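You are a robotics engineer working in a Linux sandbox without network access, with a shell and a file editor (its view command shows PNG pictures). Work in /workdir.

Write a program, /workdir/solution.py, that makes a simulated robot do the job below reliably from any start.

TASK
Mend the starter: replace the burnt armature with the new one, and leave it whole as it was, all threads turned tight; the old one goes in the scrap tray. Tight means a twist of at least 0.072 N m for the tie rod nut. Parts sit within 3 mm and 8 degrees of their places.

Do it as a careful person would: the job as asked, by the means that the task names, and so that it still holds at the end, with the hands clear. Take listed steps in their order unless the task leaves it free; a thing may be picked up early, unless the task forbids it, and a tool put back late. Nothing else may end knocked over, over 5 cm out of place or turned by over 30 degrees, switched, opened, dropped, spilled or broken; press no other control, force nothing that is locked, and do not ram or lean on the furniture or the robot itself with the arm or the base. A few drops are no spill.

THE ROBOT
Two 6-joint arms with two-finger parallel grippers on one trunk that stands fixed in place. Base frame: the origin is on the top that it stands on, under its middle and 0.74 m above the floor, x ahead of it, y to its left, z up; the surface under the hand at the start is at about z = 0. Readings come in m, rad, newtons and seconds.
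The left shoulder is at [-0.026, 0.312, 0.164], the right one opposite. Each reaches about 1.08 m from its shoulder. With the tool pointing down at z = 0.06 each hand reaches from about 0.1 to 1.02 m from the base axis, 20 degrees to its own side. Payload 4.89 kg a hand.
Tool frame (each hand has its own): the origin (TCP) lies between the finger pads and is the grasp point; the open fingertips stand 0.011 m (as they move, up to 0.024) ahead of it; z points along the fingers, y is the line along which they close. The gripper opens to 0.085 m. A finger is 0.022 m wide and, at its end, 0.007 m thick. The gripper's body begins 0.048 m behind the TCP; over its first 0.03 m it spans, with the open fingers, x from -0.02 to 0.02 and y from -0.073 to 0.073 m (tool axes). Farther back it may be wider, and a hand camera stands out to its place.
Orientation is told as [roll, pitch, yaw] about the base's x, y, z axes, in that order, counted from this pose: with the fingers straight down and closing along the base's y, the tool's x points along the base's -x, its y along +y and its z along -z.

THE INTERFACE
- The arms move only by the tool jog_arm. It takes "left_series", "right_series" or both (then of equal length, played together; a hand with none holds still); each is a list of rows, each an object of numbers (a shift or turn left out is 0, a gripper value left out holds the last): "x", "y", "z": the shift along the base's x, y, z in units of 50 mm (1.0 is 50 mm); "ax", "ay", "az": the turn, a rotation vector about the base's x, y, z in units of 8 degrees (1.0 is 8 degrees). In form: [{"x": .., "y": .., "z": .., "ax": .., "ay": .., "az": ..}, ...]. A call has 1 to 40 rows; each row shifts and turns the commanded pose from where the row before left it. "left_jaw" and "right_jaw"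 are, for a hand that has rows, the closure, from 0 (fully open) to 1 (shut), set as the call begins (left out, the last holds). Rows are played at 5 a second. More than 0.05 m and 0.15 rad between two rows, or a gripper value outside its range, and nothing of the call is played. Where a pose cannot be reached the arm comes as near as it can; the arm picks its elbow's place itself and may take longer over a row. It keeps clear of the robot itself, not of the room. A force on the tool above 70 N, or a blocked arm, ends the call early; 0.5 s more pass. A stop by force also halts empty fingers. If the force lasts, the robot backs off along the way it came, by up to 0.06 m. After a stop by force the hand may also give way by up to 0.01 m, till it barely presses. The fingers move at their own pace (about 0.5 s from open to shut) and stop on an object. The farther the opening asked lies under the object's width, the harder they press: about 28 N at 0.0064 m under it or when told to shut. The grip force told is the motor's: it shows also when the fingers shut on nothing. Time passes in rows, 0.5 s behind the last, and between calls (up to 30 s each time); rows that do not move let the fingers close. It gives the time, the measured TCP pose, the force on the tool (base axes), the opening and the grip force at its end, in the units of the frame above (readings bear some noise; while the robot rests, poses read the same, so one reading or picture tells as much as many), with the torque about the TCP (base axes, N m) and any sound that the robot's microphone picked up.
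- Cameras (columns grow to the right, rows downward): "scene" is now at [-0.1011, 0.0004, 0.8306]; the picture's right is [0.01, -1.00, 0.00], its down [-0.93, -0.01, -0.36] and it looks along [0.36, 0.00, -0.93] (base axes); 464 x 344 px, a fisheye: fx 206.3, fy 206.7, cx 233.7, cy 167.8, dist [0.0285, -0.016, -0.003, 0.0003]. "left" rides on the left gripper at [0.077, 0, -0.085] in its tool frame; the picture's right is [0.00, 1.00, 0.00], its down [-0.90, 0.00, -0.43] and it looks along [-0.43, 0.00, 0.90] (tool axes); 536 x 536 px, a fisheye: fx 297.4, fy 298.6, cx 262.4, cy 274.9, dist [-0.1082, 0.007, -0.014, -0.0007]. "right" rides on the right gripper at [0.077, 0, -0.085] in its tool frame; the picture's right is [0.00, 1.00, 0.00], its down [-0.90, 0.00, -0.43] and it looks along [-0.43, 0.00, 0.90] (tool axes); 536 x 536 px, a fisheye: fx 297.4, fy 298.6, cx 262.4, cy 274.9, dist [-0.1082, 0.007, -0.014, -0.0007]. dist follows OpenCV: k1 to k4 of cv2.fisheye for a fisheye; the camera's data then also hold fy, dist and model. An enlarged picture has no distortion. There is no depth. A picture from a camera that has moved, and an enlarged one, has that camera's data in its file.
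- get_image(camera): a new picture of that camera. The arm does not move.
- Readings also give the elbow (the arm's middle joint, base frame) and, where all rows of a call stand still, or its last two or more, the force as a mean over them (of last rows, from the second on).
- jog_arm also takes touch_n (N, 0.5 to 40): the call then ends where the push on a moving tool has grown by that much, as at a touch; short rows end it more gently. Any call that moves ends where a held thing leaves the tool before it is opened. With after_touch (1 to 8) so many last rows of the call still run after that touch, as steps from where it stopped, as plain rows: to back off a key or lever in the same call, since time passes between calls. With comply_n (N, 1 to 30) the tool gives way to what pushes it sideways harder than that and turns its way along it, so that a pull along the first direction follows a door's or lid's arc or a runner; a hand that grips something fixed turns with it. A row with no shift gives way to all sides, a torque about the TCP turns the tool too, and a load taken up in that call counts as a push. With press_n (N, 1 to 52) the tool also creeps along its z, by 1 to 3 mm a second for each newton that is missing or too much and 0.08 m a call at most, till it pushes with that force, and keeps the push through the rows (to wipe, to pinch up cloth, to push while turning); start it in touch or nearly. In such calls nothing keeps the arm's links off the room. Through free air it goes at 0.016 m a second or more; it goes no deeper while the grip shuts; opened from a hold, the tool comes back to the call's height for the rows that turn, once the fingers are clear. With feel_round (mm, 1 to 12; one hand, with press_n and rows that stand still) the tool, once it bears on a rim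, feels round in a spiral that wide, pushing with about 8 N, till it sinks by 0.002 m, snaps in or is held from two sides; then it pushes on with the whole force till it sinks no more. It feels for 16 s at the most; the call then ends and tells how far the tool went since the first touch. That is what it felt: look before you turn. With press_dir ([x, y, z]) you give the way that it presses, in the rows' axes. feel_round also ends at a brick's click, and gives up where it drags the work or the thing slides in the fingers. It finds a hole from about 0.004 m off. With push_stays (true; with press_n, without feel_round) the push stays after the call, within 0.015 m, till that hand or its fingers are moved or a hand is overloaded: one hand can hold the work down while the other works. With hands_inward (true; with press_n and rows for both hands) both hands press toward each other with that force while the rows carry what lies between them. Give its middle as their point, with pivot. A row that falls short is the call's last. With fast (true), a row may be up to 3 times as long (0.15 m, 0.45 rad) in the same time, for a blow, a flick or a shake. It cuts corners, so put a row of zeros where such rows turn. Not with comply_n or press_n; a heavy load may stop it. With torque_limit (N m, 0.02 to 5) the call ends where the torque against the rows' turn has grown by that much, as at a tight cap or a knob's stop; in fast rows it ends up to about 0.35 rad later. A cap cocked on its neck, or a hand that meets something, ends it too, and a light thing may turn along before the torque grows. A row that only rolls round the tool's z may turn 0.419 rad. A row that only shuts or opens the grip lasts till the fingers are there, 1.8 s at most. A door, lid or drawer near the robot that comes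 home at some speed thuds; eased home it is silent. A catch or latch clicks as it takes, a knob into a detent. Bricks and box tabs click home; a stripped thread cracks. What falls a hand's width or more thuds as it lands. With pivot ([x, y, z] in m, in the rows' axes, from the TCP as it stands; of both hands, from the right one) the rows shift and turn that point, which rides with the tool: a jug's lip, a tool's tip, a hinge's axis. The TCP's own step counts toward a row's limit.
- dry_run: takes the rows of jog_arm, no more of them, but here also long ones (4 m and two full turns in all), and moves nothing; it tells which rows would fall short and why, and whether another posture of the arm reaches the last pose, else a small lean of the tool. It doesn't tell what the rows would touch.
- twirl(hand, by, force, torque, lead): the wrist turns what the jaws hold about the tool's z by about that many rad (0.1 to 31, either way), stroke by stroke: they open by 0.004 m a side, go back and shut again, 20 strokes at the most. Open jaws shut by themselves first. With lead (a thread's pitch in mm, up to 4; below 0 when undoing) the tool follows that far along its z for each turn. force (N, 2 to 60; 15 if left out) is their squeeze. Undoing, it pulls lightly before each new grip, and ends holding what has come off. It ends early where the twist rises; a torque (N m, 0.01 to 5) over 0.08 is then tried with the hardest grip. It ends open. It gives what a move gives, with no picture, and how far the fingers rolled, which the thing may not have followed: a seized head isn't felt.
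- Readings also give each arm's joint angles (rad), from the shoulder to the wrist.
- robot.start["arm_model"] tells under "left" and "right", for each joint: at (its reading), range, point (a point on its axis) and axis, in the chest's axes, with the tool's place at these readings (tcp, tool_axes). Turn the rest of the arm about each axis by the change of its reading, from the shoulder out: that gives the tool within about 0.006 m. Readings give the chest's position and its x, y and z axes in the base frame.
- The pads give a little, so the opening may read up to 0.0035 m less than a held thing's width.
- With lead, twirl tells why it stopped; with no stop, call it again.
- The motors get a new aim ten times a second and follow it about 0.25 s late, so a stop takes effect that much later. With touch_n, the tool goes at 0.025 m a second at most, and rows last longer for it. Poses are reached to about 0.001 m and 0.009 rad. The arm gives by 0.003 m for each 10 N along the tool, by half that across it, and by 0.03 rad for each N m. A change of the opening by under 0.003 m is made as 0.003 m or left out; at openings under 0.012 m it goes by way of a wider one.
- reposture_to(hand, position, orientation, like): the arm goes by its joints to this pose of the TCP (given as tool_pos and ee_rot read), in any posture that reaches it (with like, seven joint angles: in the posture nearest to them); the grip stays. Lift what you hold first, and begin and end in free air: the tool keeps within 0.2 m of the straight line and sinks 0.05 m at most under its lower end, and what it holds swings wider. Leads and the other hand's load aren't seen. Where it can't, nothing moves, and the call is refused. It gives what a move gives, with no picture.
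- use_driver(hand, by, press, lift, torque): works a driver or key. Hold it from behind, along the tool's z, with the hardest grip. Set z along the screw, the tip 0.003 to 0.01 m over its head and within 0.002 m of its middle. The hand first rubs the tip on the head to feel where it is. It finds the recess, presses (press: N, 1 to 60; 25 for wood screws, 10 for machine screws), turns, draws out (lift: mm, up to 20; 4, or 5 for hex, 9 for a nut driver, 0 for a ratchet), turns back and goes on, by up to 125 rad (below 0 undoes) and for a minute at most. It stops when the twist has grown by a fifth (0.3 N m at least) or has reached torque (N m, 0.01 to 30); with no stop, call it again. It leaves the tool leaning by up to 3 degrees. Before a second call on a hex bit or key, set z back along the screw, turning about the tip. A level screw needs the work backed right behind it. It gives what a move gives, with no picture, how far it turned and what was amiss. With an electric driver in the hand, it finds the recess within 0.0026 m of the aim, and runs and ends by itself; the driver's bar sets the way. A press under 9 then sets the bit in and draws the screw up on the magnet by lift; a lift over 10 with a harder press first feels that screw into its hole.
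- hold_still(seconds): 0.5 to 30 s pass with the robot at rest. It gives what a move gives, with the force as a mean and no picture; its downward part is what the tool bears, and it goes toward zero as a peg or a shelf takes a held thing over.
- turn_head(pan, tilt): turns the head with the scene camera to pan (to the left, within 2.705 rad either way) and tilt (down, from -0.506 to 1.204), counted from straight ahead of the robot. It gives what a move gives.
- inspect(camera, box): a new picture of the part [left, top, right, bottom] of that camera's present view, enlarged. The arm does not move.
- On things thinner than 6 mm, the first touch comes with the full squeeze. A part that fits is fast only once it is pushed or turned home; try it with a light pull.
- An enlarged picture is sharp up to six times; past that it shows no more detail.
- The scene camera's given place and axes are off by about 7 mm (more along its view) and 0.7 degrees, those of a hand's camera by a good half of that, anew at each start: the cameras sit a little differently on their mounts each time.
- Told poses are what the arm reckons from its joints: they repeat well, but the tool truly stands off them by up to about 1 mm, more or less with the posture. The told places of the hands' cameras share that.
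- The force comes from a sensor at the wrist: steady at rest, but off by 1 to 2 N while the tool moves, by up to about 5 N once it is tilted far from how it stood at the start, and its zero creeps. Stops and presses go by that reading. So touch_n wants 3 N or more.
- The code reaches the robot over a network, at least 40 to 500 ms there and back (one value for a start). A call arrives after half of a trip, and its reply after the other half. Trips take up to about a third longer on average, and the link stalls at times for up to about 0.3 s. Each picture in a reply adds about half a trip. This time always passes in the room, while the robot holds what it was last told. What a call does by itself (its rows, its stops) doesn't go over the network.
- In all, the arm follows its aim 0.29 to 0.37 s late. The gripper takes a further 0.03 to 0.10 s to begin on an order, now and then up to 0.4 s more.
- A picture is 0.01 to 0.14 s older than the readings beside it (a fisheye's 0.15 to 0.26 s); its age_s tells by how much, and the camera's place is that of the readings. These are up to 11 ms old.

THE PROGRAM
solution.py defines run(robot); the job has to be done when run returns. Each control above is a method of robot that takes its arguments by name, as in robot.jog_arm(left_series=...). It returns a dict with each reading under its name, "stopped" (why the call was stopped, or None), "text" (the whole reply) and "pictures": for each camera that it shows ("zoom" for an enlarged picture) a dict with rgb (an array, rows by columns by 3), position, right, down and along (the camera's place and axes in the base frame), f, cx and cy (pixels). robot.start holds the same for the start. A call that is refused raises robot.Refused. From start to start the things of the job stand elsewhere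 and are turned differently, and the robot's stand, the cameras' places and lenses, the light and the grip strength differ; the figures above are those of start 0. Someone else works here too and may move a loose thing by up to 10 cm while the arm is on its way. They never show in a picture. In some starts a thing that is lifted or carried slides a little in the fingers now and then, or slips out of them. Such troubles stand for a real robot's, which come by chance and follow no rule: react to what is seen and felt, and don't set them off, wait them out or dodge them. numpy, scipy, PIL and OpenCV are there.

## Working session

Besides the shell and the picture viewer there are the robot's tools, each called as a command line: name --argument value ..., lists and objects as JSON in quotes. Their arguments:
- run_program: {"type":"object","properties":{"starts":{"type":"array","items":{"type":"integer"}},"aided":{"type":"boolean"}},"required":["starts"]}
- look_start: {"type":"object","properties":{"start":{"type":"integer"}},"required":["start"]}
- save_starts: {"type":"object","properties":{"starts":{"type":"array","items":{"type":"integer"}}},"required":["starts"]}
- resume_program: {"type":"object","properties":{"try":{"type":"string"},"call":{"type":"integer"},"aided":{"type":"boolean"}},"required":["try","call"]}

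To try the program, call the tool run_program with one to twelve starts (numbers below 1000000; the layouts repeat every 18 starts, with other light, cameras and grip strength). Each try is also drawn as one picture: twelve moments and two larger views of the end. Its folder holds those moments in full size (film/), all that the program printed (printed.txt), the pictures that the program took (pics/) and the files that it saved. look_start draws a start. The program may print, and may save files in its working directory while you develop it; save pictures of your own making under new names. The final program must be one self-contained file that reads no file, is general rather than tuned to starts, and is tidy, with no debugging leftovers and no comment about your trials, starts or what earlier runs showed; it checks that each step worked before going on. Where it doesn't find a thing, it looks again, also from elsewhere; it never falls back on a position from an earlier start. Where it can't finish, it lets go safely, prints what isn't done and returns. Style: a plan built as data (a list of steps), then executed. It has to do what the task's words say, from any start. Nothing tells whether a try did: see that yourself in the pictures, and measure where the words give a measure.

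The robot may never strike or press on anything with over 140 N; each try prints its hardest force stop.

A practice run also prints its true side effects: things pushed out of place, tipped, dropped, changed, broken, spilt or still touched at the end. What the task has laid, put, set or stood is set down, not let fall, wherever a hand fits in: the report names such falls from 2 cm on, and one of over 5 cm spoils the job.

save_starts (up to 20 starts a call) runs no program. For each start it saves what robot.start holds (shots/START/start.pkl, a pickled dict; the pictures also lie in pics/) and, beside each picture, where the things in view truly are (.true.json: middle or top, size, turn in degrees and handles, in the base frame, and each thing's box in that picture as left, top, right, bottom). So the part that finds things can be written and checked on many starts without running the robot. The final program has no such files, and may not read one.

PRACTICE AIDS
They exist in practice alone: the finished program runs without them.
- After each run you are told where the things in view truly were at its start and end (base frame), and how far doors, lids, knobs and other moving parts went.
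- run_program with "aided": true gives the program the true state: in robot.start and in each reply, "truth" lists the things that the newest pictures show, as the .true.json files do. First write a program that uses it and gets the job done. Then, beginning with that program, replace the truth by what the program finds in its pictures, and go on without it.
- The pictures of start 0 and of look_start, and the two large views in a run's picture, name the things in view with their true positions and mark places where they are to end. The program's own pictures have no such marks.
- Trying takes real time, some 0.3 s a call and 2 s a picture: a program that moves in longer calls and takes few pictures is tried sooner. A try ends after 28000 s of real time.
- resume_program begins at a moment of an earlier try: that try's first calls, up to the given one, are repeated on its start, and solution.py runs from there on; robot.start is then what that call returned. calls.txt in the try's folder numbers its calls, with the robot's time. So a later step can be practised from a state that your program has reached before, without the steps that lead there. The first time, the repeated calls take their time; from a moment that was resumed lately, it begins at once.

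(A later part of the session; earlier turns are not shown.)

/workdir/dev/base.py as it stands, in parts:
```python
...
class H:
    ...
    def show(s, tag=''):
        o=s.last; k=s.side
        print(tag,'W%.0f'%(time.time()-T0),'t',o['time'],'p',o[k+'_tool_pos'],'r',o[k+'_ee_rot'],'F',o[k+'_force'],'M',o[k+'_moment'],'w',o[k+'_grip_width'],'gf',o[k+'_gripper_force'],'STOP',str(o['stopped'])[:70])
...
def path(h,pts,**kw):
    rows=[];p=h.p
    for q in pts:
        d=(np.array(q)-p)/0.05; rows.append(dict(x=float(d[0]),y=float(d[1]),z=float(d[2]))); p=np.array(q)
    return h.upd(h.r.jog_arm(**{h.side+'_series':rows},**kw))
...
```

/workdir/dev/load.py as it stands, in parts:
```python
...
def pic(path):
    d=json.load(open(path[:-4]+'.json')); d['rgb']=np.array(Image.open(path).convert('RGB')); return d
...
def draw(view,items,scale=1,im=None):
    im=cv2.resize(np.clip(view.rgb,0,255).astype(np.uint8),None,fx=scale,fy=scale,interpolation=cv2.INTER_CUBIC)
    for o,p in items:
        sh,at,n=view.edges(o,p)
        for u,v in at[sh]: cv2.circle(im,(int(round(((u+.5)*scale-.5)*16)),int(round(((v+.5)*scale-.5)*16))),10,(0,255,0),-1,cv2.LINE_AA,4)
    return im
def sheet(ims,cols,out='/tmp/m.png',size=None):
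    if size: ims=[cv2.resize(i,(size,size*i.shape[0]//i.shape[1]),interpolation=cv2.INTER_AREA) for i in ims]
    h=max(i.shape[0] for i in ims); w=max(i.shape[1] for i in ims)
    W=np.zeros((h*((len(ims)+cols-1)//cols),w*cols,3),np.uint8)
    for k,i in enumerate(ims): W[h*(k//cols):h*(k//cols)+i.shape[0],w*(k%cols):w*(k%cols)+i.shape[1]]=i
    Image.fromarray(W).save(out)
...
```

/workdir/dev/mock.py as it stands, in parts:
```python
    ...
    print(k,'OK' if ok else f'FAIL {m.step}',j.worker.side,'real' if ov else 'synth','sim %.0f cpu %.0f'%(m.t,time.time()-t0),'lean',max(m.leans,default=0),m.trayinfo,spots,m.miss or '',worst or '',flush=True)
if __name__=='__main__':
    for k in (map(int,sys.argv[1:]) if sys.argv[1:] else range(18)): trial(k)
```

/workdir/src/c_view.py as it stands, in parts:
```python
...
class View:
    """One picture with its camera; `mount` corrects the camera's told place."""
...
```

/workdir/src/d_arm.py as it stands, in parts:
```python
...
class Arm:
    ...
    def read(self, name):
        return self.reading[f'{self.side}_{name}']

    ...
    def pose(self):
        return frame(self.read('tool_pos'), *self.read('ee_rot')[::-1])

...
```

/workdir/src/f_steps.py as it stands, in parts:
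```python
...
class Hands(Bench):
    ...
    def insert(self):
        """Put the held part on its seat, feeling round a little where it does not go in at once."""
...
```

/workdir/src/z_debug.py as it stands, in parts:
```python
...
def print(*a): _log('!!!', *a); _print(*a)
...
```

```bash
cd /workdir/runs; grep -E '^(===|!!!|   (search|refine|TRUE))|STOP' 012_start0/log.txt | cut -c1-200 | sed -e 's/cpu 0\.[0-9]//' | head -130
```

```text
=== STEP survey []
   TRUE new armature [0.255, -0.289] y7.0 l0 z0.0; brush plate [0.355, -0.235] y-90.0 l0 z0.093; end cover [0.355, -0.235] y-90.0 l0 z0.105; tie rod nut [0.355, -0.196] y-90.0 l0 z0.128; tie rod nut [
   search starter r40 [351.0 -229.0 10.0 y90.0 l0.0] score 0.63 cpu 1.3
   search starter r24 [363.0 -237.0 8.0 y90.0 l0.0] score 0.56 
   search starter r3 [363.7 -237.0 6.0 y90.0 l0.0] score 0.57 
   refine starter [363.6 -236.9 6.4 y90.0 l0.4]  
   search starter r24 [357.0 -227.0 8.0 y90.0 l0.0] score 0.62 
   search starter r3 [357.0 -227.7 7.0 y90.0 l0.0] score 0.53 
   refine starter [357.9 -227.5 6.7 y90.0 l0.7]  
   search starter r24 [357.0 -227.0 8.0 y90.0 l0.0] score 0.58 
   search starter r3 [356.3 -227.0 6.0 y90.0 l0.0] score 0.59 
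   refine starter [357.4 -227.1 5.8 y90.0 l0.3]  
   search starter r24 [347.0 -235.0 4.0 y90.0 l0.0] score 0.57 
   search starter r3 [347.7 -234.3 6.0 y90.0 l0.0] score 0.59 
   refine starter [347.6 -233.7 6.0 y90.1 l0.4]  
   search starter r24 [355.0 -243.0 8.0 y90.0 l0.0] score 0.57 
   search starter r3 [355.0 -243.0 8.0 y90.0 l0.0] score 0.56 
   refine starter [354.3 -243.5 6.7 y90.0 l0.3]  
   search starter r24 [355.0 -243.0 8.0 y90.0 l0.0] score 0.61 
   search starter r3 [354.3 -242.3 7.0 y90.0 l0.0] score 0.63 
   refine starter [353.8 -242.5 6.8 y90.0 l0.4]  
   refine starter [355.8 -235.1 0.0 y89.7 l0.1]  [ 0.4  2.5  9.  -5.5 -9.2  1.5]
=== STEP remove ['first nut']
   search starter r8 [355.8 -235.1 0.0 y89.7 l0.0] score 0.59 
   refine starter [356.2 -235.7 0.0 y89.5 l0.0]  
   search first nut r0 [356.5 -196.7 127.0 y82.4 l0.0] score 0.53 
   refine first nut [356.5 -196.7 127.0 y82.1 l0.0]  
   TRUE tie rod nut [0.355, -0.196] y162.0 l0 z0.131
   search starter r8 [355.5 -235.0 0.0 y89.5 l0.0] score 0.59 
   refine starter [356.0 -235.5 0.0 y89.7 l0.0]  
   search first nut r0 [356.2 -196.5 129.8 y104.0 l0.0] score 0.49 
   refine first nut [356.2 -196.5 130.0 y103.5 l0.0]  
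   TRUE tie rod nut [0.355, -0.196] y33.0 l0 z0.133
   search starter r8 [355.3 -234.8 0.0 y89.7 l0.0] score 0.61 
   refine starter [355.9 -235.4 0.0 y89.7 l0.0]  
   search first nut r0 [356.1 -196.4 132.6 y82.5 l0.0] score 0.47 
   refine first nut [356.1 -196.4 132.6 y83.1 l0.0]  
#63 t265 unscrew<take<remove twirl hand=left,by=-31,force=20,torque=1.0,lead=-1.0 [355.7 -195.5 165.2 y103.0 l0.0] F[0.6, -0.2, -0.8] Mz-0.03 w0.0119 g27.5 STOP it has come off its thread and is still
   TRUE tie rod nut [0.355, -0.196] y-78.0 l0 z0.139
   TRUE tie rod nut [0.355, -0.196] y-78.0 l0 z0.158
   TRUE tie rod nut [0.355, -0.196] y-78.0 l0 z0.157
   search first nut r4 [355.7 -196.0 157.1 y103.0 l2.9] score 0.58 
   refine first nut [355.7 -195.9 157.1 y103.0 l3.0] hold [-0.3 -0.0 -26.5 y-0.0 l3.0] 
   TRUE tie rod nut [0.389, -0.04] y-78.0 l0 z0.162
   search first nut r4 [390.0 -41.1 161.7 y103.0 l8.7] score 0.53 
   refine first nut [390.0 -40.9 161.6 y103.1 l8.8] hold [-0.9 -0.1 -26.5 y0.0 l8.8] 
   TRUE tie rod nut [0.407, -0.119] y-77.0 l9 z0.157
   TRUE tie rod nut [0.408, -0.118] y-77.0 l9 z0.019
   TRUE tie rod nut [0.407, -0.119] y-78.0 l9 z0.019
   TRUE tie rod nut [0.407, -0.119] y-77.0 l8 z0.019
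   TRUE tie rod nut [0.408, -0.12] y-77.0 l9 z0.02
#80 t290 lower<set_aside<remove jog_arm series=25,ouch_n=4.0 [408.5 -120.0 28.6 y103.1 l8.7] F[0.2, -0.8, 0.5] Mz-0.02 w0.0119 g28.0 STOP stopped in row 22 (left hand): the force on the tool changed b
   TRUE tie rod nut [0.408, -0.118] y-77.0 l9 z0.001
   TRUE tie rod nut [0.407, -0.117] y-77.0 l0 z0.0
   search first nut r8 [407.9 -117.6 0.0 y74.4 l0.0] score 0.78 
   refine first nut [408.3 -117.7 0.0 y74.6 l0.0]  
=== STEP remove ['second nut']
   search starter r8 [355.9 -236.1 0.0 y89.7 l0.0] score 0.60 
   refine starter [356.0 -235.5 0.0 y89.7 l0.0]  
   search second nut r0 [355.8 -274.5 128.4 y96.9 l0.0] score 0.64 
   refine second nut [355.8 -274.5 128.2 y95.9 l0.0]  
   TRUE tie rod nut [0.355, -0.274] y-25.0 l0 z0.13
   search starter r8 [355.3 -235.5 0.0 y89.7 l0.0] score 0.59 
   refine starter [355.9 -235.5 0.0 y89.5 l0.0]  
   search second nut r0 [355.6 -274.5 129.8 y96.7 l0.0] score 0.58 
   refine second nut [355.6 -274.5 129.7 y96.1 l0.0]  
   TRUE tie rod nut [0.355, -0.274] y-145.0 l0 z0.133
   search starter r8 [355.9 -236.2 0.0 y89.5 l0.0] score 0.59 
   refine starter [355.8 -235.6 0.0 y89.5 l0.0]  
   search second nut r0 [355.5 -274.6 132.6 y89.5 l0.0] score 0.46 
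   refine second nut [355.5 -274.6 132.4 y88.5 l0.0]  
#130 t527 unscrew<take<remove twirl hand=left,by=-31,force=20,torque=1.0,lead=-1.0 [355.2 -274.6 165.3 y98.2 l0.4] F[0.1, -0.7, -0.7] Mz-0.02 w0.0119 g27.6 STOP it has come off its thread and is still
   TRUE tie rod nut [0.355, -0.274] y-82.0 l0 z0.139
   TRUE tie rod nut [0.354, -0.274] y-82.0 l0 z0.157
   TRUE tie rod nut [0.355, -0.274] y-82.0 l0 z0.157
   search second nut r4 [355.1 -272.5 154.4 y98.2 l5.7] score 0.57 
   refine second nut [355.0 -272.5 154.4 y98.2 l5.6] hold [2.3 -0.3 -29.3 y-0.0 l5.3] 
   TRUE tie rod nut [0.383, -0.002] y-82.0 l0 z0.162
   TRUE tie rod nut [0.348, 0.022] y-82.0 l1 z0.162
   search second nut r4 [348.6 24.2 157.5 y98.2 l7.9] score 0.59 
   refine second nut [348.6 24.1 157.4 y98.3 l7.8] hold [2.6 -0.4 -31.0 y0.1 l8.1] 
   TRUE tie rod nut [0.36, -0.062] y-82.0 l8 z0.157
   TRUE tie rod nut [0.36, -0.061] y-82.0 l9 z0.023
#145 t552 lower<set_aside<remove jog_arm series=25,ouch_n=4.0 [361.0 -65.1 27.1 y98.0 l8.1] F[-0.2, -0.9, 0.4] Mz-0.03 w0.0119 g27.5 STOP stopped in row 25 (left hand): the force on the tool changed b
   TRUE tie rod nut [0.36, -0.061] y-82.0 l8 z0.0
   TRUE tie rod nut [0.36, -0.061] y-82.0 l0 z0.0
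   search second nut r8 [360.3 -61.0 0.0 y76.5 l0.0] score 0.80 
   refine second nut [360.1 -60.8 0.0 y76.5 l0.0]  
=== STEP remove ['end cover']
   search starter r8 [355.1 -234.9 0.0 y89.5 l0.0] score 0.60 
   refine starter [355.8 -235.6 0.0 y89.4 l0.0]  
   TRUE end cover [0.355, -0.235] y-90.0 l0 z0.156
   TRUE burnt armature [0.355, -0.235] y-90.0 l0 z0.013
   search end cover r4 [355.3 -233.6 155.5 y89.4 l0.1] score 0.73 
   refine end cover [355.4 -233.8 155.6 y90.1 l0.6] hold [2.0 -0.0 -29.8 y0.9 l0.8] 
   TRUE end cover [0.3, -0.025] y-90.0 l0 z0.161
   TRUE end cover [0.3, -0.026] y-90.0 l0 z0.161
   search end cover r4 [301.0 -24.5 160.7 y90.1 l0.8] score 0.76 
   refine end cover [300.9 -25.3 161.2 y89.5 l0.7] hold [1.2 -0.0 -29.3 y0.3 l0.7] 
   TRUE end cover [0.3, -0.105] y-89.0 l0 z0.156
   TRUE end cover [0.299, -0.106] y-89.0 l1 z0.02
   TRUE end cover [0.299, -0.107] y-89.0 l1 z0.02
   TRUE end cover [0.299, -0.106] y-89.0 l0 z0.02
#175 t602 lower<set_aside<remove jog_arm series=25,ouch_n=5.0 [300.1 -106.8 29.1 y89.8 l0.8] F[0.8, -0.3, 0.7] Mz0.0 w0.0581 g27.7 STOP stopped in row 24 (left hand): the force on the tool changed by 
   TRUE end cover [0.299, -0.106] y-89.0 l0 z0.0
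   search end cover r8 [300.2 -106.8 0.0 y90.1 l0.0] score 0.78 
   refine end cover [299.9 -106.7 0.0 y90.2 l0.0]  
=== STEP remove ['brush plate']
   search starter r8 [355.8 -235.6 0.0 y89.4 l0.0] score 0.78 
   refine starter [355.6 -235.5 0.0 y89.4 l0.0]  
   TRUE brush plate [0.354, -0.235] y-91.0 l0 z0.093
   TRUE brush plate [0.354, -0.235] y-91.0 l0 z0.158
   search brush plate r4 [354.8 -234.3 157.7 y89.4 l2.9] score 0.76 
   refine brush plate [354.7 -234.3 157.6 y89.6 l1.6] hold [1.4 0.1 -25.3 y0.7 l1.9] 
   TRUE brush plate [0.229, 0.046] y-91.0 l0 z0.161
   TRUE brush plate [0.229, 0.046] y-91.0 l1 z0.161
   search brush plate r4 [229.4 45.9 161.4 y89.6 l2.0] score 0.76 
   refine brush plate [229.3 46.2 161.3 y89.8 l2.3] hold [0.7 0.1 -25.4 y0.9 l2.2] 
   TRUE brush plate [0.228, -0.033] y-91.0 l2 z0.156
   TRUE brush plate [0.227, -0.033] y-91.0 l2 z0.02
   TRUE brush plate [0.228, -0.034] y-91.0 l2 z0.019
   TRUE brush plate [0.227, -0.033] y-91.0 l2 z0.019
   TRUE brush plate [0.227, -0.034] y-91.0 l2 z0.02
   TRUE brush plate [0.228, -0.033] y-91.0 l2 z0.02
   TRUE brush plate [0.228, -0.034] y-91.0 l2 z0.02
#213 t662 lower<set_aside<remove jog_arm series=25,ouch_n=5.0 [228.2 -34.0 25.7 y88.9 l1.9] F[0.4, -0.1, 0.8] Mz-0.01 w0.0556 g27.2 STOP stopped in row 22 (left hand): the force on the tool changed by
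   TRUE brush plate [0.228, -0.034] y-91.0 l2 z0.0
   TRUE brush plate [0.228, -0.034] y-91.0 l0 z0.0
   search brush plate r8 [227.6 -34.9 0.0 y89.8 l0.0] score 0.81 
   refine brush plate [227.8 -34.7 0.0 y89.1 l0.0]  
```

```bash
cd /workdir/runs; cat > /workdir/dev/show.sh <<'EOF'
# usage: show.sh run from-pattern nlines [all]
f=/workdir/runs/$1/log.txt
if [ "$4" = all ]; then P='.'; else P='^(===|!!!|   (refine|TRUE))|STOP|score 0\.[0-3]'; fi
awk -v pat="$2" 'index($0,pat){on=1} on' $f | grep -E "$P" | sed -e 's/cpu 0\.[0-9]//; s/the force on the tool changed by/dF/; s/stopped in row/row/; s/ (\(left\|right\) hand)//; s/; the commanded pose.*//; s/jog_arm series=/n/; s/ TEXT.*//; s/armature/arm/g; s/brush plate/ring/g; s/\[0\./[./g; s/-0\.\([0-9][0-9]\)/-.\1/g' | cut -c1-${5:-190} | head -$3
EOF
bash /workdir/dev/show.sh 012_start0 "STEP scrap" 125
```

```text
=== STEP scrap ['burnt arm']
   refine starter [355.8 -235.8 0.0 y89.4 l0.0]  
   TRUE burnt arm [.355, -.235] y-90.0 l0 z0.156
   refine burnt arm [355.9 -234.8 155.6 y89.6 l0.0] hold [.9 -0.4 -110.5 y-0.0 l0.2] 
   TRUE burnt arm [.402, -.314] y-90.0 l10 z0.161
   TRUE burnt arm [.383, -.348] y-90.0 l0 z0.163
   refine scrap tray [384.1 -428.6 0.0 y88.5 l0.0]  
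   TRUE burnt arm [.383, -.456] y-91.0 l26 z0.16
   TRUE burnt arm [.383, -.456] y-91.0 l25 z0.065
   TRUE burnt arm [.383, -.456] y-91.0 l25 z0.016
#238 t718 lay_in_tray<scrap n40,ouch_n=3 [383.9 -431.7 104.1 y88.8 l30.3] F[.5, 1.4, -3.3] Mz-.03 w0.0219 g28.4 STOP row 23: dF as much as was asked
   TRUE burnt arm [.383, -.456] y-91.0 l25 z-.003
   TRUE burnt arm [.385, -.414] y-64.0 l81 z-.003; scrap tray [.384, -.429] y-91.0 l0 z0.0
   TRUE burnt arm [.385, -.415] y-38.0 l84 z-.002
   TRUE burnt arm [.385, -.413] y-1.0 l90 z0.0
   refine scrap tray [382.4 -429.3 0.0 y88.7 l0.0]  
=== STEP fit ['new arm']
   refine new arm [255.4 -289.1 0.0 y-44.9 l0.0]  
   search new arm r2 [254.7 -289.1 0.0 y0.2 l0.0] score 0.39 
   refine new arm [255.0 -289.4 -0.8 y0.2 l0.0]  
   TRUE new arm [.255, -.289] y8.0 l0 z0.0
   TRUE new arm [.255, -.289] y8.0 l0 z0.156
   TRUE new arm [.255, -.288] y8.0 l0 z0.156
   refine new arm [255.3 -288.0 155.5 y0.2 l0.2] hold [.4 0.5 -110.4 y-0.0 l0.6] 
   TRUE new arm [.356, -.155] y97.0 l1 z0.162
   refine starter [355.5 -235.3 0.0 y89.5 l0.0]  
   TRUE new arm [.356, -.234] y97.0 l0 z0.156
   TRUE new arm [.356, -.234] y97.0 l0 z0.157
   refine new arm [357.5 -234.1 152.1 y89.9 l1.5] hold [1.5 -1.1 -115.0 y0.0 l1.3] 
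   TRUE new arm [.354, -.236] y97.0 l1 z0.157
   TRUE new arm [.355, -.237] y97.0 l1 z0.156
   TRUE new arm [.354, -.237] y97.0 l2 z0.157
   TRUE new arm [.356, -.237] y97.0 l1 z0.157
   TRUE new arm [.355, -.237] y97.0 l1 z0.077
   TRUE new arm [.354, -.237] y97.0 l2 z0.076
   TRUE new arm [.354, -.237] y97.0 l1 z0.077
   TRUE new arm [.355, -.237] y97.0 l1 z0.076
   TRUE new arm [.354, -.237] y97.0 l1 z0.076
   TRUE new arm [.355, -.237] y97.0 l2 z0.076
   TRUE new arm [.355, -.236] y97.0 l2 z0.036
#300 t836 lower<insert<fit n23,ouch_n=9.4 [355.7 -238.8 144.2 y89.4 l1.1] F[.1, 0.8, -3.1] Mz0.0 w0.0216 g28.6 STOP row 9: dF as much as was asked
   TRUE new arm [.355, -.236] y97.0 l3 z0.033
   TRUE new arm [.355, -.236] y97.0 l3 z0.076
   TRUE new arm [.356, -.236] y98.0 l3 z0.075
   TRUE new arm [.355, -.235] y97.0 l3 z0.076
   TRUE new arm [.354, -.236] y97.0 l3 z0.076
   TRUE new arm [.356, -.236] y97.0 l2 z0.075
   TRUE new arm [.355, -.236] y97.0 l3 z0.035
#308 t856 lower<insert<fit n23,ouch_n=9.4 [356.1 -238.7 144.1 y89.5 l1.6] F[-0.2, 0.1, -2.7] Mz-.01 w0.0216 g27.9 STOP row 8: dF as much as was asked
   TRUE new arm [.355, -.236] y98.0 l2 z0.033
   TRUE new arm [.356, -.236] y98.0 l3 z0.076
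   TRUE new arm [.354, -.236] y98.0 l2 z0.075
   TRUE new arm [.355, -.235] y98.0 l2 z0.076
   TRUE new arm [.355, -.235] y98.0 l3 z0.075
   TRUE new arm [.354, -.235] y98.0 l2 z0.076
   TRUE new arm [.355, -.235] y98.0 l2 z0.036
   TRUE new arm [.355, -.236] y98.0 l1 z0.014
   TRUE new arm [.355, -.235] y99.0 l0 z0.013
=== STEP fit ['ring']
   refine ring [227.9 -34.2 0.0 y89.1 l0.0]  
   refine ring [228.2 -35.0 1.9 y89.1 l0.0]  
   TRUE ring [.227, -.034] y-91.0 l0 z0.0
#338 t916 take<fit n39,ouch_n=6.0 [227.5 -34.9 148.8 y89.4 l0.2] F[.1, 0.2, -0.6] Mz-.01 w0.0 g22.9 STOP row 31: the held thing left the tool
!!! fit: the ring has left the jaws
   refine ring [228.2 -34.7 0.0 y89.1 l0.0]  
   refine ring [227.8 -35.5 2.2 y89.1 l0.0]  
   TRUE ring [.227, -.034] y-91.0 l0 z0.152
   refine ring [227.4 -33.7 150.8 y89.1 l2.0] hold [1.9 -0.1 -29.5 y0.1 l2.2] 
   TRUE ring [.227, -.034] y-91.0 l0 z0.153
   TRUE ring [.356, -.154] y-90.0 l0 z0.159
   refine starter [355.6 -235.7 0.0 y89.4 l0.0]  
   TRUE ring [.355, -.237] y-90.0 l2 z0.153
   TRUE ring [.355, -.236] y-90.0 l2 z0.153
   refine ring [355.2 -236.9 154.6 y89.0 l0.5] hold [.8 0.5 -28.3 y-0.4 l1.8] 
   TRUE ring [.356, -.235] y-90.0 l1 z0.153
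   TRUE ring [.356, -.236] y-90.0 l2 z0.153
   TRUE ring [.355, -.235] y-90.0 l1 z0.153
   TRUE ring [.355, -.235] y-90.0 l1 z0.152
   TRUE ring [.356, -.236] y-90.0 l1 z0.114
   TRUE ring [.356, -.236] y-90.0 l1 z0.113
   TRUE ring [.356, -.235] y-90.0 l2 z0.114
#379 t981 lower<insert<fit n27,ouch_n=5.0 [355.6 -235.4 121.9 y89.7 l1.7] F[.1, 0.2, -0.3] Mz-.01 w0.0556 g27.7 STOP row 26: dF as much as was asked
   TRUE ring [.355, -.235] y-90.0 l1 z0.093
=== STEP fit ['end cover']
   refine end cover [299.9 -106.7 0.0 y90.2 l0.0]  
   refine end cover [299.9 -105.6 -1.7 y90.1 l0.0]  
   TRUE end cover [.299, -.106] y-89.0 l0 z0.159
   TRUE end cover [.299, -.107] y-89.0 l0 z0.159
   refine end cover [299.2 -107.1 159.7 y90.4 l0.1] hold [-1.6 0.1 -27.0 y0.7 l0.2] 
   TRUE end cover [.357, -.156] y-90.0 l0 z0.163
   refine starter [355.8 -236.1 0.0 y89.5 l0.0]  
   TRUE end cover [.356, -.235] y-91.0 l1 z0.158
   TRUE end cover [.356, -.236] y-91.0 l1 z0.158
   refine end cover [356.3 -236.1 158.7 y89.0 l0.5] hold [-1.4 0.2 -27.0 y0.4 l0.2] 
   TRUE end cover [.356, -.236] y-90.0 l0 z0.158
   TRUE end cover [.354, -.235] y-90.0 l0 z0.158
   TRUE end cover [.355, -.236] y-90.0 l0 z0.128
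   TRUE end cover [.355, -.236] y-90.0 l1 z0.128
   TRUE end cover [.356, -.236] y-90.0 l0 z0.128
   TRUE end cover [.356, -.236] y-90.0 l0 z0.129
#419 t1041 lower<insert<fit n29,ouch_n=5.0 [356.1 -234.2 151.7 y88.9 l0.2] F[.5, 0.2, -1.0] Mz-.02 w0.0581 g27.7 STOP row 8: dF as much as was asked
   TRUE end cover [.356, -.235] y-90.0 l1 z0.123
   TRUE end cover [.356, -.235] y-90.0 l1 z0.128
   TRUE end cover [.356, -.236] y-90.0 l1 z0.128
   TRUE end cover [.357, -.235] y-90.0 l1 z0.129
   TRUE end cover [.357, -.235] y-90.0 l1 z0.128
#426 t1050 lower<insert<fit n29,ouch_n=5.0 [356.9 -234.3 153.0 y89.3 l0.2] F[.1, -0.3, -0.8] Mz0.01 w0.0581 g28.0 STOP row 7: dF as much as was asked
   TRUE end cover [.356, -.235] y-90.0 l0 z0.126
   TRUE end cover [.356, -.235] y-90.0 l0 z0.128
   TRUE end cover [.356, -.235] y-90.0 l0 z0.129
#433 t1063 lower<insert<fit n28,ouch_n=5.0 [355.8 -233.9 132.3 y88.7 l0.1] F[.4, 0.3, 0.4] Mz-.01 w0.0581 g27.4 STOP row 28: dF as much as was asked
=== STEP run_down ['first nut']
   refine first nut [408.2 -118.2 0.0 y67.3 l0.0]  
   refine first nut [408.1 -117.5 -1.6 y67.5 l0.0]  
#448 t1087 straddle<take<fit<run_down n12,ouch_n=5 [407.9 -117.2 29.8 y7.7 l0.2] F[.5, 0.2, 1.0] Mz-.01 w0.0259 g0.1 STOP row 12: dF as much as was asked
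!!! run_down: the fingers met something on their way to the first nut
   refine first nut [407.5 -117.4 -1.6 y67.4 l0.0]  
   refine first nut [408.7 -117.3 -2.4 y67.3 l0.0]  
#464 t1112 straddle<take<fit<run_down n12,ouch_n=5 [409.4 -117.1 29.7 y7.2 l0.1] F[.2, 0.5, 1.4] Mz-.03 w0.0259 g0.2 STOP row 12: dF as much as was asked
!!! run_down: the fingers met something on their way to the first nut
   refine first nut [407.7 -117.5 -2.4 y60.3 l0.0]  
   refine first nut [408.4 -117.4 -0.8 y60.4 l0.0]  
#478 t1135 straddle<take<fit<run_down n12,ouch_n=5 [408.1 -117.3 29.9 y0.3 l0.0] F[.2, 0.8, 1.2] Mz-.03 w0.0259 g0.7 STOP row 12: dF as much as was asked
!!! run_down: the fingers met something on their way to the first nut
   refine first nut [407.9 -117.2 -0.8 y60.3 l0.0]  
```

```bash
cd /workdir; bash dev/show.sh 012_start11 "STEP fit ['brush" 40 all 170; echo; grep -n -B12 -m1 '!!!' runs/012_start16/log.txt | cut -c1-330; echo; grep -B9 -m1 '!!!' runs/012_start11/log.txt | cut -c1-200
```

```text
=== STEP fit ['ring']
#317 t944 travel<look<find<sight n3 [372.1 -389.0 186.4 y-90.6 l0.3] F[-0.1, -0.1, 0.8] Mz-.03 w0.0323 g0.2
#318 t946 picture<look<find<sight hold_still econds=0.5 [372.1 -388.9 186.1 y-90.6 l0.2] F[-0.2, -0.2, 0.7] Mz-.03 w0.0323 g0.0
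#319 t0 picture<look<find<sight inspect camera=left,box=[206, 94, 309, 197]
   search ring r8 [372.9 -309.1 0.0 y89.6 l0.0] score 0.77 
   refine ring [372.9 -309.0 0.0 y89.7 l0.0]  
#320 t949 travel<sight<take<fit n3,ft_jaw=0.106 [373.1 -309.4 180.6 y-90.0 l0.3] F[-0.4, -0.5, -0.3] Mz0.0 w0.076 g0.1
#321 t950 travel<sight<take<fit n4 [372.8 -309.3 60.5 y-90.5 l0.3] F[-0.3, -0.6, 0.7] Mz0.0 w0.076 g0.0
#322 t952 picture<sight<take<fit hold_still econds=0.5 [372.8 -309.3 60.7 y-90.5 l0.3] F[-0.1, -0.4, 0.8] Mz0.0 w0.076 g0.1
#323 t0 picture<sight<take<fit inspect camera=left,box=[182, 218, 329, 365]
   search ring r2 [372.2 -307.6 2.0 y89.7 l0.0] score 0.87 
   refine ring [372.3 -307.8 1.9 y90.2 l0.0]  
#324 t954 line_up<straddle<take<fit n1 [371.9 -308.3 62.6 y-90.0 l0.2] F[-0.3, -0.3, 0.1] Mz-.02 w0.076 g0.0
#325 t955 line_up<straddle<take<fit n1 [372.7 -307.7 62.9 y-89.5 l0.3] F[-1.2, -0.2, 0.3] Mz-.02 w0.076 g0.1
#326 t956 line_up<straddle<take<fit n1 [372.3 -307.1 61.6 y-89.5 l0.4] F[-0.9, 0.0, 0.6] Mz-.02 w0.076 g0.2
#327 t958 line_up<straddle<take<fit n1 [372.4 -308.3 62.9 y-90.0 l0.2] F[-0.3, -0.1, -0.1] Mz-.01 w0.076 g0.0
#328 t959 line_up<straddle<take<fit n1 [371.9 -307.5 62.8 y-90.0 l0.2] F[-0.5, -0.2, 0.1] Mz-.02 w0.076 g0.1
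#329 t962 straddle<take<fit n12,ouch_n=5 [372.2 -307.8 27.4 y-89.6 l0.2] F[-0.1, 0.1, 0.3] Mz-.02 w0.076 g0.0
#330 t964 jaws<take<fit n3,ft_jaw=1.0 [372.2 -307.8 27.7 y-89.6 l0.2] F[-0.3, 0.1, 0.4] Mz-.02 w0.0556 g21.1
   TRUE ring [.372, -.309] y-90.0 l0 z0.0
#331 t973 take<fit n39,ouch_n=6.0 [372.2 -307.2 183.3 y-89.6 l0.2] F[.2, -0.1, -0.6] Mz-.01 w0.0556 g21.1
   TRUE ring [.372, -.308] y-90.0 l0 z0.156
#332 t975 picture<check_hold<take<fit hold_still econds=0.5 [372.2 -307.2 183.2 y-89.6 l0.2] F[-0.1, -0.4, -0.6] Mz-.02 w0.0556 g20.9
   TRUE ring [.372, -.308] y-90.0 l0 z0.155
#333 t0 picture<check_hold<take<fit inspect camera=left,box=[166, 237, 344, 415]
   search ring r4 [371.3 -309.5 154.8 y90.2 l2.9] score 0.78 
   refine ring [371.6 -309.5 154.7 y90.4 l2.4] hold [2.3 -0.7 -28.5 y-180.0 l2.4] 
#334 t978 travel<look<find<insert n6 [253.2 -434.5 187.5 y-90.3 l9.7] F[-0.3, -0.2, 0.6] Mz-.01 w0.0024 g1.7 STOP row 6: the held thing left the tool
   TRUE ring [.258, -.424] y-70.0 l69 z0.048
!!! fit: the left arm did not get through: row 6: the held thing left the tool
#335 t980 recover hold_still econds=1 [253.1 -434.4 187.2 y-90.2 l9.7] F[.1, -0.2, 0.2] Mz-.03 w0.0 g16.7
#336 t982 jaws<recover n3,ft_jaw=0.882 [253.1 -434.4 187.1 y-90.2 l9.7] F[.1, 0.1, 0.5] Mz-.04 w0.0099 g0.0
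#337 t983 recover n1 [253.1 -434.4 187.2 y-90.2 l9.7] F[.1, -0.3, 0.4] Mz-.03 w0.0099 g0.1
#338 t986 travel<look<find<sight n13 [197.8 -438.6 187.1 y-152.5 l3.0] F[.1, -0.3, 0.6] Mz-.02 w0.0099 g0.1
!!! fit: the left arm did not get through: out of reach
#339 t988 recover hold_still econds=1 [197.0 -439.1 187.0 y-152.4 l3.0] F[-0.4, 0.2, 0.3] Mz0.0 w0.0099 g0.1
#340 t990 jaws<recover n3,ft_jaw=0.766 [197.0 -439.1 187.0 y-152.4 l3.0] F[-0.4, 0.4, 0.4] Mz0.0 w0.02 g0.1
#341 t991 recover n1 [197.0 -439.1 187.0 y-152.4 l3.0] F[-0.2, 0.3, 0.6] Mz0.0 w0.02 g0.2
#342 t993 travel<look<find<sight n4 [196.0 -439.0 186.8 y-153.9 l3.0] F[-0.1, 0.3, 0.3] Mz-.02 w0.02 g0.3
!!! fit: the left arm did not get through: out of reach

309-#205 t636 line_up<straddle<take<remove jog_arm series=1 [303.6 -434.2 117.9 y89.9 l0.4] F[0.3, -0.2, -0.1] Mz0.0 w0.0759 g0.1 TEXT right joints allow a turn about the tool's z of: [5.236, -0.698]
310-#206 t637 line_up<straddle<take<remove jog_arm series=1 [303.9 -435.2 118.2 y89.9 l0.4] F[-0.3, -0.6, -0.3] Mz-0.01 w0.0759 g0.1 TEXT right joints allow a turn about the tool's z of: [5.236, -0.698]
311-#207 t638 line_up<straddle<take<remove jog_arm series=1 [304.3 -434.5 118.1 y89.9 l0.2] F[-0.2, -0.8, -0.3] Mz-0.02 w0.0759 g0.1 TEXT right joints allow a turn about the tool's z of: [5.236, -0.698]
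312-#208 t640 jaws<take<remove jog_arm series=3,ht_jaw=1.0 [304.2 -434.1 119.1 y89.7 l0.3] F[0.1, -0.5, -0.1] Mz-0.02 w0.0557 g40.7 TEXT right joints allow a turn about the tool's z of: [5.236, -0.698]
313-#209 t644 take<remove jog_arm series=16,ouch_n=6.0 [304.2 -434.2 182.9 y89.7 l0.3] F[0.2, -0.7, -0.7] Mz-0.03 w0.0557 g40.2 TEXT right joints allow a turn about the tool's z of: [5.236, -0.698]
314-   TRUE brush plate [0.304, -0.434] y-90.0 l0 z0.157
315-#210 t645 picture<check_hold<take<remove hold_still econds=0.5 [304.2 -434.2 182.9 y89.7 l0.2] F[0.2, -0.6, -0.9] Mz-0.03 w0.0557 g40.8
316-#211 t0 picture<check_hold<take<remove inspect camera=right,box=[172, 221, 353, 402]
317-   search brush plate r4 [304.2 -435.3 158.9 y89.7 l0.0] score 0.78 cpu 0.2
318-   refine brush plate [304.0 -435.3 159.4 y89.8 l0.0] hold [-1.0 0.2 -23.5 y0.1 l0.2] 
319-#212 t648 travel<look<bare_spot<set_aside jog_arm series=13 [220.6 -341.7 184.3 y119.3 l0.2] F[0.3, -1.0, -0.7] Mz0.01 w0.0557 g40.5 TEXT right hand out of reach, approached as far as the arm can: row 5 (row 5: the arm would meet the robot's body; short by 0.021 m and 0.087 rad) | right joints allow a turn about the tool's z
320-   TRUE brush plate [0.221, -0.342] y-60.0 l0 z0.158
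321:!!! remove: the right arm did not get through: out of reach

   TRUE end cover [0.145, -0.286] y-89.0 l0 z0.02
#171 t647 line_up<lower<set_aside<remove jog_arm series=1 [144.9 -286.5 47.4 y89.9 l0.1] F[0.1, 0.2, -0.4] Mz-0.01 w0.058 g20.4 TEXT left joints allow a turn about the tool's z of: [0.0, -0.175]
   TRUE end cover [0.145, -0.285] y-89.0 l0 z0.02
#172 t648 line_up<lower<set_aside<remove jog_arm series=1 [144.9 -286.5 47.4 y89.9 l0.1] F[0.0, 0.2, -0.1] Mz-0.01 w0.058 g20.9 TEXT left joints allow a turn about the tool's z of: [0.0, -0.175]
#173 t650 line_up<lower<set_aside<remove jog_arm series=1 [144.9 -286.5 47.4 y89.9 l0.1] F[0.0, 0.0, -0.2] Mz-0.01 w0.058 g21.2 TEXT left joints allow a turn about the tool's z of: [0.0, -0.175]
#174 t651 line_up<lower<set_aside<remove jog_arm series=1 [144.9 -286.5 47.4 y89.9 l0.1] F[0.1, 0.1, -0.1] Mz-0.02 w0.058 g20.4 TEXT left joints allow a turn about the tool's z of: [0.0, -0.175]
#175 t652 line_up<lower<set_aside<remove jog_arm series=1 [144.9 -286.5 47.4 y89.9 l0.1] F[0.2, 0.1, -0.1] Mz-0.02 w0.058 g20.8 TEXT left joints allow a turn about the tool's z of: [0.0, -0.175]
#176 t658 lower<set_aside<remove jog_arm series=24,ouch_n=5.0 [145.3 -286.6 46.3 y89.9 l0.1] F[0.0, 0.1, -0.7] Mz-0.01 w0.058 g20.6 TEXT left joints allow a turn about the tool's z of: [0.0, -0.175]
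   TRUE end cover [0.145, -0.285] y-89.0 l0 z0.018
!!! remove: something is under the end cover
```

```bash
cd /workdir; sed -n '324,327p' runs/012_start11/calls.txt | cut -c1-400; grep -h -o 'TEXT.*' runs/012_start*/log.txt | sed 's/[-0-9.]\+/N/g' | cut -c1-200 | sort | uniq -c | sort -rn | head -20; grep -h -A3 -m2 dry_run runs/*/calls.txt | head; grep -h -i 'dry' runs/*/printed.txt runs/*/log.txt | head -5
```

```text
324 953.9 s jog_arm
325 955.2 s jog_arm
326 956.5 s jog_arm
327 957.8 s jog_arm
   1203 TEXT left joints allow a turn about the tool's z of: [N, N]
    146 TEXT right joints allow a turn about the tool's z of: [N, N]
     29 TEXT fingers rolled: N | strokes: N
      7 TEXT right hand out of reach, approached as far as the arm can: row N (row N: the arm would meet the robot's body; short by N m and N rad) | right joints allow a turn about the tool's z of: [N, N]
      5 TEXT left hand out of reach, approached as far as the arm can: row N (row N: the arm would meet the robot's body; short by N m and N rad) | left joints allow a turn about the tool's z of: [N, N]
      1 TEXT left joints allow a turn about the tool's z of: [N, N] | heard: thud
```

```bash
cd /workdir; bash dev/show.sh 012_start8 "STEP fit ['new" 100 x 170 | awk '!/TRUE/ || (NR%3==0)'
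```

```text
=== STEP fit ['new arm']
   refine new arm [388.4 -147.6 20.0 y176.5 l90.0]  
   refine new arm [388.5 -148.1 20.6 y176.7 l90.0]  
   TRUE new arm [.332, -.145] y92.0 l60 z0.188
   search new arm r4 [329.2 -145.2 164.4 y-3.2 l20.1] score 0.39 
   refine new arm [329.3 -144.5 164.4 y-3.2 l20.0] hold [32.8 0.5 -103.4 y0.1 l20.1] 
   TRUE new arm [.354, -.399] y5.0 l60 z0.193
   refine starter [355.1 -284.6 0.0 y89.7 l0.0]  
   TRUE new arm [.349, -.297] y9.0 l37 z0.166
   refine new arm [349.0 -267.7 163.9 y-90.3 l1.6] hold [27.8 -0.3 -100.1 y0.2 l18.5] 
#273 t820 insert<fit n24,ouch_n=9.4 [354.8 -286.6 211.6 y-90.4 l18.2] F[.0, -0.2, -4.7] Mz-.03 w0.0216 g22.2 STOP row 18: dF as much as was asked
!!! fit: the new arm met something over the starter
   TRUE new arm [.354, -.309] y8.0 l39 z0.112
   TRUE new arm [.355, -.383] y11.0 l11 z0.167
   refine starter [355.2 -284.3 0.0 y89.8 l0.0]  
   refine new arm [351.6 -268.1 169.4 y-90.4 l8.6] hold [18.9 -0.5 -97.5 y0.2 l9.8] 
   TRUE new arm [.356, -.291] y12.0 l1 z0.162
#286 t847 lower<insert<fit n40,ouch_n=9.4 [356.3 -281.1 145.1 y-90.7 l9.7] F[-0.6, -0.6, -6.1] Mz-.03 w0.0216 g21.3 STOP row 31: dF as much as was asked
   TRUE new arm [.355, -.286] y11.0 l7 z0.038
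   TRUE new arm [.356, -.287] y11.0 l7 z0.064
#292 t861 lower<insert<fit n40,ouch_n=9.4 [356.2 -281.3 145.3 y-90.7 l9.8] F[-3.1, 0.3, -4.7] Mz-.04 w0.0216 g21.7 STOP row 31: dF as much as was asked
#295 t871 lower<insert<fit n40,ouch_n=9.4 [356.4 -281.3 145.1 y-90.2 l9.8] F[-3.3, 0.6, -4.8] Mz-.06 w0.0216 g21.5 STOP row 31: dF as much as was asked
#298 t882 lower<insert<fit n40,ouch_n=9.4 [355.9 -281.1 144.3 y-90.1 l9.7] F[-1.2, 0.0, -3.3] Mz-.03 w0.0216 g21.9 STOP row 32: dF as much as was asked
   TRUE new arm [.355, -.287] y11.0 l7 z0.065
#301 t892 lower<insert<fit n40,ouch_n=9.4 [355.6 -282.0 146.0 y-90.6 l9.7] F[-0.3, -0.6, -2.3] Mz-.02 w0.0216 g22.0 STOP row 30: dF as much as was asked
   TRUE new arm [.355, -.287] y11.0 l8 z0.064
   TRUE new arm [.356, -.287] y11.0 l8 z0.064
#308 t906 lower<insert<fit n40,ouch_n=9.4 [355.8 -282.8 148.0 y-90.2 l9.6] F[-0.8, -0.2, -2.6] Mz-.01 w0.0216 g22.1 STOP row 28: dF as much as was asked
   TRUE new arm [.356, -.287] y11.0 l9 z0.064
#310 t915 lower<insert<fit n40,ouch_n=9.4 [355.8 -283.0 148.1 y-90.2 l9.7] F[-1.0, -0.8, -3.3] Mz-.03 w0.0216 g22.4 STOP row 29: dF as much as was asked
   TRUE new arm [.357, -.287] y11.0 l9 z0.064
#317 t929 lower<insert<fit n40,ouch_n=9.4 [357.0 -282.4 148.1 y-90.4 l9.4] F[-3.6, -0.7, -2.8] Mz-.04 w0.0216 g21.7 STOP row 28: dF as much as was asked
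   TRUE new arm [.357, -.286] y11.0 l8 z0.064
#324 t944 lower<insert<fit n40,ouch_n=9.4 [356.8 -280.4 143.1 y-90.4 l9.8] F[-3.5, 1.3, -5.1] Mz-.03 w0.0216 g21.8 STOP row 32: dF as much as was asked
   TRUE new arm [.356, -.287] y11.0 l6 z0.065
   TRUE new arm [.356, -.286] y11.0 l6 z0.065
#331 t960 lower<insert<fit n40,ouch_n=9.4 [356.5 -279.8 141.3 y-90.0 l9.8] F[-0.9, -0.9, -2.4] Mz-.03 w0.0216 g21.4 STOP row 35: dF as much as was asked
   TRUE new arm [.357, -.286] y10.0 l5 z0.065
   TRUE new arm [.354, -.287] y10.0 l6 z0.065
#336 t973 lower<insert<fit n40,ouch_n=9.4 [355.5 -280.0 141.3 y-90.6 l9.9] F[.0, -0.7, -2.9] Mz-.02 w0.0216 g21.9 STOP row 36: dF as much as was asked
   TRUE new arm [.354, -.288] y10.0 l5 z0.065
   TRUE new arm [.354, -.289] y10.0 l5 z0.065
#343 t988 lower<insert<fit n40,ouch_n=9.4 [355.3 -281.9 146.5 y-90.2 l9.9] F[.4, -0.8, -2.7] Mz-.01 w0.0216 g22.0 STOP row 30: dF as much as was asked
   TRUE new arm [.355, -.287] y10.0 l8 z0.039
   TRUE new arm [.354, -.288] y10.0 l8 z0.063
#350 t1002 lower<insert<fit n40,ouch_n=9.4 [355.7 -283.4 149.4 y-90.2 l9.8] F[.4, -0.5, -2.6] Mz-.04 w0.0216 g21.9 STOP row 27: dF as much as was asked
   TRUE new arm [.357, -.288] y10.0 l9 z0.064
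   TRUE new arm [.356, -.288] y10.0 l10 z0.063
#357 t1016 lower<insert<fit n40,ouch_n=9.4 [356.1 -283.8 150.6 y-90.2 l9.6] F[-1.4, -0.2, -3.0] Mz-.02 w0.0216 g21.5 STOP row 26: dF as much as was asked
   TRUE new arm [.355, -.287] y10.0 l11 z0.042
```

```bash
cd /workdir && cat > dev/fits.py <<'EOF'
import sys,pickle; sys.path.insert(0,'/workdir/dev')
from load import *
def fits(run): return pickle.load(open(f'/workdir/runs/{run}/fits.pkl','rb'))
def viewof(run,f,i=-1): return View(pic(f'/workdir/runs/{run}/pics/{f["n"][i]:03d}_zoom.png'),f['mount'])
def label_im(im,t): cv2.putText(im,t,(4,22),0,.8,(255,255,0),2); return im
if __name__=='__main__':
    name,by=sys.argv[1],sys.argv[2]; ims=[]
    for run in sys.argv[4:]:
        for f in fits(run):
            if f['kind']=='refine' and name in f['name'] and (by=='any' or f['by']==by):
                v=viewof(run,f); ims.append(label_im(draw(v,[(f['outline'].astype(float),f['pose'])]),f'{run[9:]}#{f["n"][-1]}'))
    n=int(sys.argv[3]); ims=ims[:n]; sheet(ims,4,size=400); print(len(ims),ims[0].shape)
EOF
python3 dev/fits.py 'new arm' any 12 012_start0 012_start8
```

```text
Traceback (most recent call last):
  File "/workdir/dev/fits.py", line 11, in <module>
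    v=viewof(run,f); ims.append(label_im(draw(v,[(f['outline'].astype(float),f['pose'])]),f'{run[9:]}#{f["n"][-1]}'))
  File "/workdir/dev/fits.py", line 4, in viewof
    def viewof(run,f,i=-1): return View(pic(f'/workdir/runs/{run}/pics/{f["n"][i]:03d}_zoom.png'),f['mount'])
                                        ~~~^^^^^^^^^^^^^^^^^^^^^^^^^^^^^^^^^^^^^^^^^^^^^^^^^^^^^^
  File "/workdir/dev/load.py", line 6, in pic
    d=json.load(open(path[:-4]+'.json')); d['rgb']=np.array(Image.open(path).convert('RGB')); return d
                ~~~~^^^^^^^^^^^^^^^^^^^
FileNotFoundError: [Errno 2] No such file or directory: '/workdir/runs/012_start0/pics/263_zoom.json'
```

View /tmp/m.png

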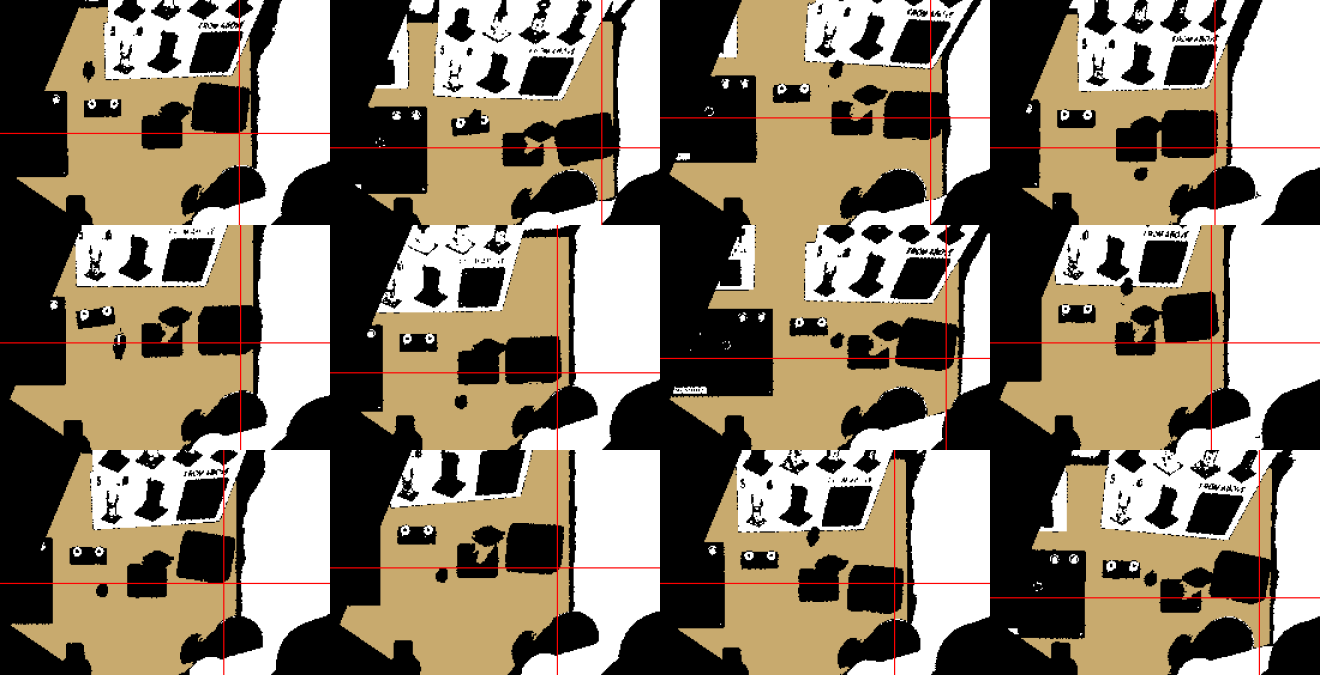

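```bash
cd /workdir; for r in 0 8 11 16; do ls runs/012_start$r/pics/*.png | wc -l; ls runs/012_start$r/pics/*.png | xargs -n1 basename | cut -c1-4 | tr '\n' ' '; echo; done; grep -c inspect runs/012_start0/calls.txt; du -sh runs; df -h . | tail -1; python3 -c "
from PIL import Image; print(Image.open('runs/012_start0/pics/006_zoom.png').size)"
```

```text
83
000_ 000_ 000_ 006_ 007_ 011_ 015_ 019_ 022_ 027_ 031_ 034_ 038_ 042_ 051_ 055_ 072_ 075_ 082_ 085_ 087_ 102_ 105_ 108_ 123_ 126_ 135_ 138_ 155_ 158_ 161_ 163_ 172_ 175_ 187_ 191_ 193_ 203_ 206_ 224_ 227_ 229_ 243_ 246_ 254_ 257_ 260_ 273_ 276_ 279_ 283_ 284_ 287_ 290_ 294_ 309_ 312_ 315_ 351_ 355_ 370_ 376_ 380_ 394_ 398_ 401_ 416_ 420_ 435_ 438_ 441_ 471_ 475_ 488_ 492_ 504_ 508_ 518_ 523_ 535_ 539_ 551_ 555_ 
113
000_ 000_ 000_ 006_ 007_ 011_ 016_ 020_ 024_ 028_ 032_ 036_ 039_ 043_ 058_ 062_ 074_ 077_ 090_ 093_ 095_ 1042 1045 104_ 107_ 111_ 124_ 127_ 135_ 138_ 151_ 154_ 157_ 159_ 172_ 175_ 189_ 192_ 194_ 202_ 205_ 221_ 224_ 226_ 235_ 238_ 253_ 256_ 259_ 272_ 275_ 278_ 281_ 286_ 294_ 297_ 300_ 308_ 311_ 404_ 406_ 419_ 422_ 516_ 518_ 531_ 534_ 538_ 545_ 548_ 551_ 570_ 574_ 585_ 588_ 591_ 619_ 623_ 635_ 638_ 641_ 658_ 662_ 674_ 677_ 680_ 691_ 694_ 701_ 704_ 719_ 722_ 730_ 733_ 736_ 740_ 750_ 753_ 756_ 768_ 771_ 787_ 790_ 803_ 806_ 809_ 812_ 834_ 837_ 909_ 912_ 974_ 977_ 
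62
000_ 000_ 000_ 006_ 007_ 011_ 015_ 019_ 023_ 027_ 031_ 035_ 038_ 043_ 056_ 060_ 074_ 077_ 096_ 099_ 101_ 110_ 114_ 117_ 129_ 132_ 141_ 144_ 158_ 161_ 163_ 172_ 175_ 187_ 191_ 193_ 206_ 208_ 217_ 220_ 235_ 238_ 240_ 252_ 255_ 270_ 273_ 277_ 288_ 292_ 295_ 299_ 300_ 303_ 306_ 310_ 326_ 329_ 332_ 351_ 355_ 365_ 
40
000_ 000_ 000_ 006_ 007_ 012_ 017_ 021_ 024_ 028_ 032_ 035_ 039_ 043_ 062_ 066_ 080_ 083_ 092_ 095_ 098_ 100_ 111_ 114_ 117_ 135_ 138_ 153_ 156_ 163_ 166_ 168_ 179_ 182_ 199_ 202_ 204_ 215_ 219_ 236_ 
78
308M	runs
/dev/vda        252G  1.7G   80G   3% /Traceback (most recent call last):
  File "<string>", line 2, in <module>
    from PIL import Image; print(Image.open('runs/012_start0/pics/006_zoom.png').size)
                                 ~~~~~~~~~~^^^^^^^^^^^^^^^^^^^^^^^^^^^^^^^^^^^^^
    fp = builtins.open(filename, "rb")
FileNotFoundError: [Errno 2] No such file or directory: 'runs/012_start0/pics/006_zoom.png'
```

```bash
cd /workdir && python3 - <<'EOF'
s=open('dev/fits.py').read()
s=s.replace('''def viewof(run,f,i=-1): return View(pic(f'/workdir/runs/{run}/pics/{f["n"][i]:03d}_zoom.png'),f['mount'])''','''import functools,re
@functools.cache
def picmap(run):
    ns=[int(l.split()[0][1:]) for l in open(f'/workdir/runs/{run}/log.txt') if l.startswith('#') and ' inspect ' in l]
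    fs=sorted(glob.glob(f'/workdir/runs/{run}/pics/*_zoom.png'),key=lambda f:int(os.path.basename(f).split('_')[0]))
    return dict(zip(ns,fs))
def viewof(run,f,i=-1): return View(pic(picmap(run)[f['n'][i]]),f['mount'])''')
open('dev/fits.py','w').write(s)
EOF
python3 dev/fits.py 'new arm' any 12 012_start0 012_start8
```

```text
12 (536, 536, 3)
```

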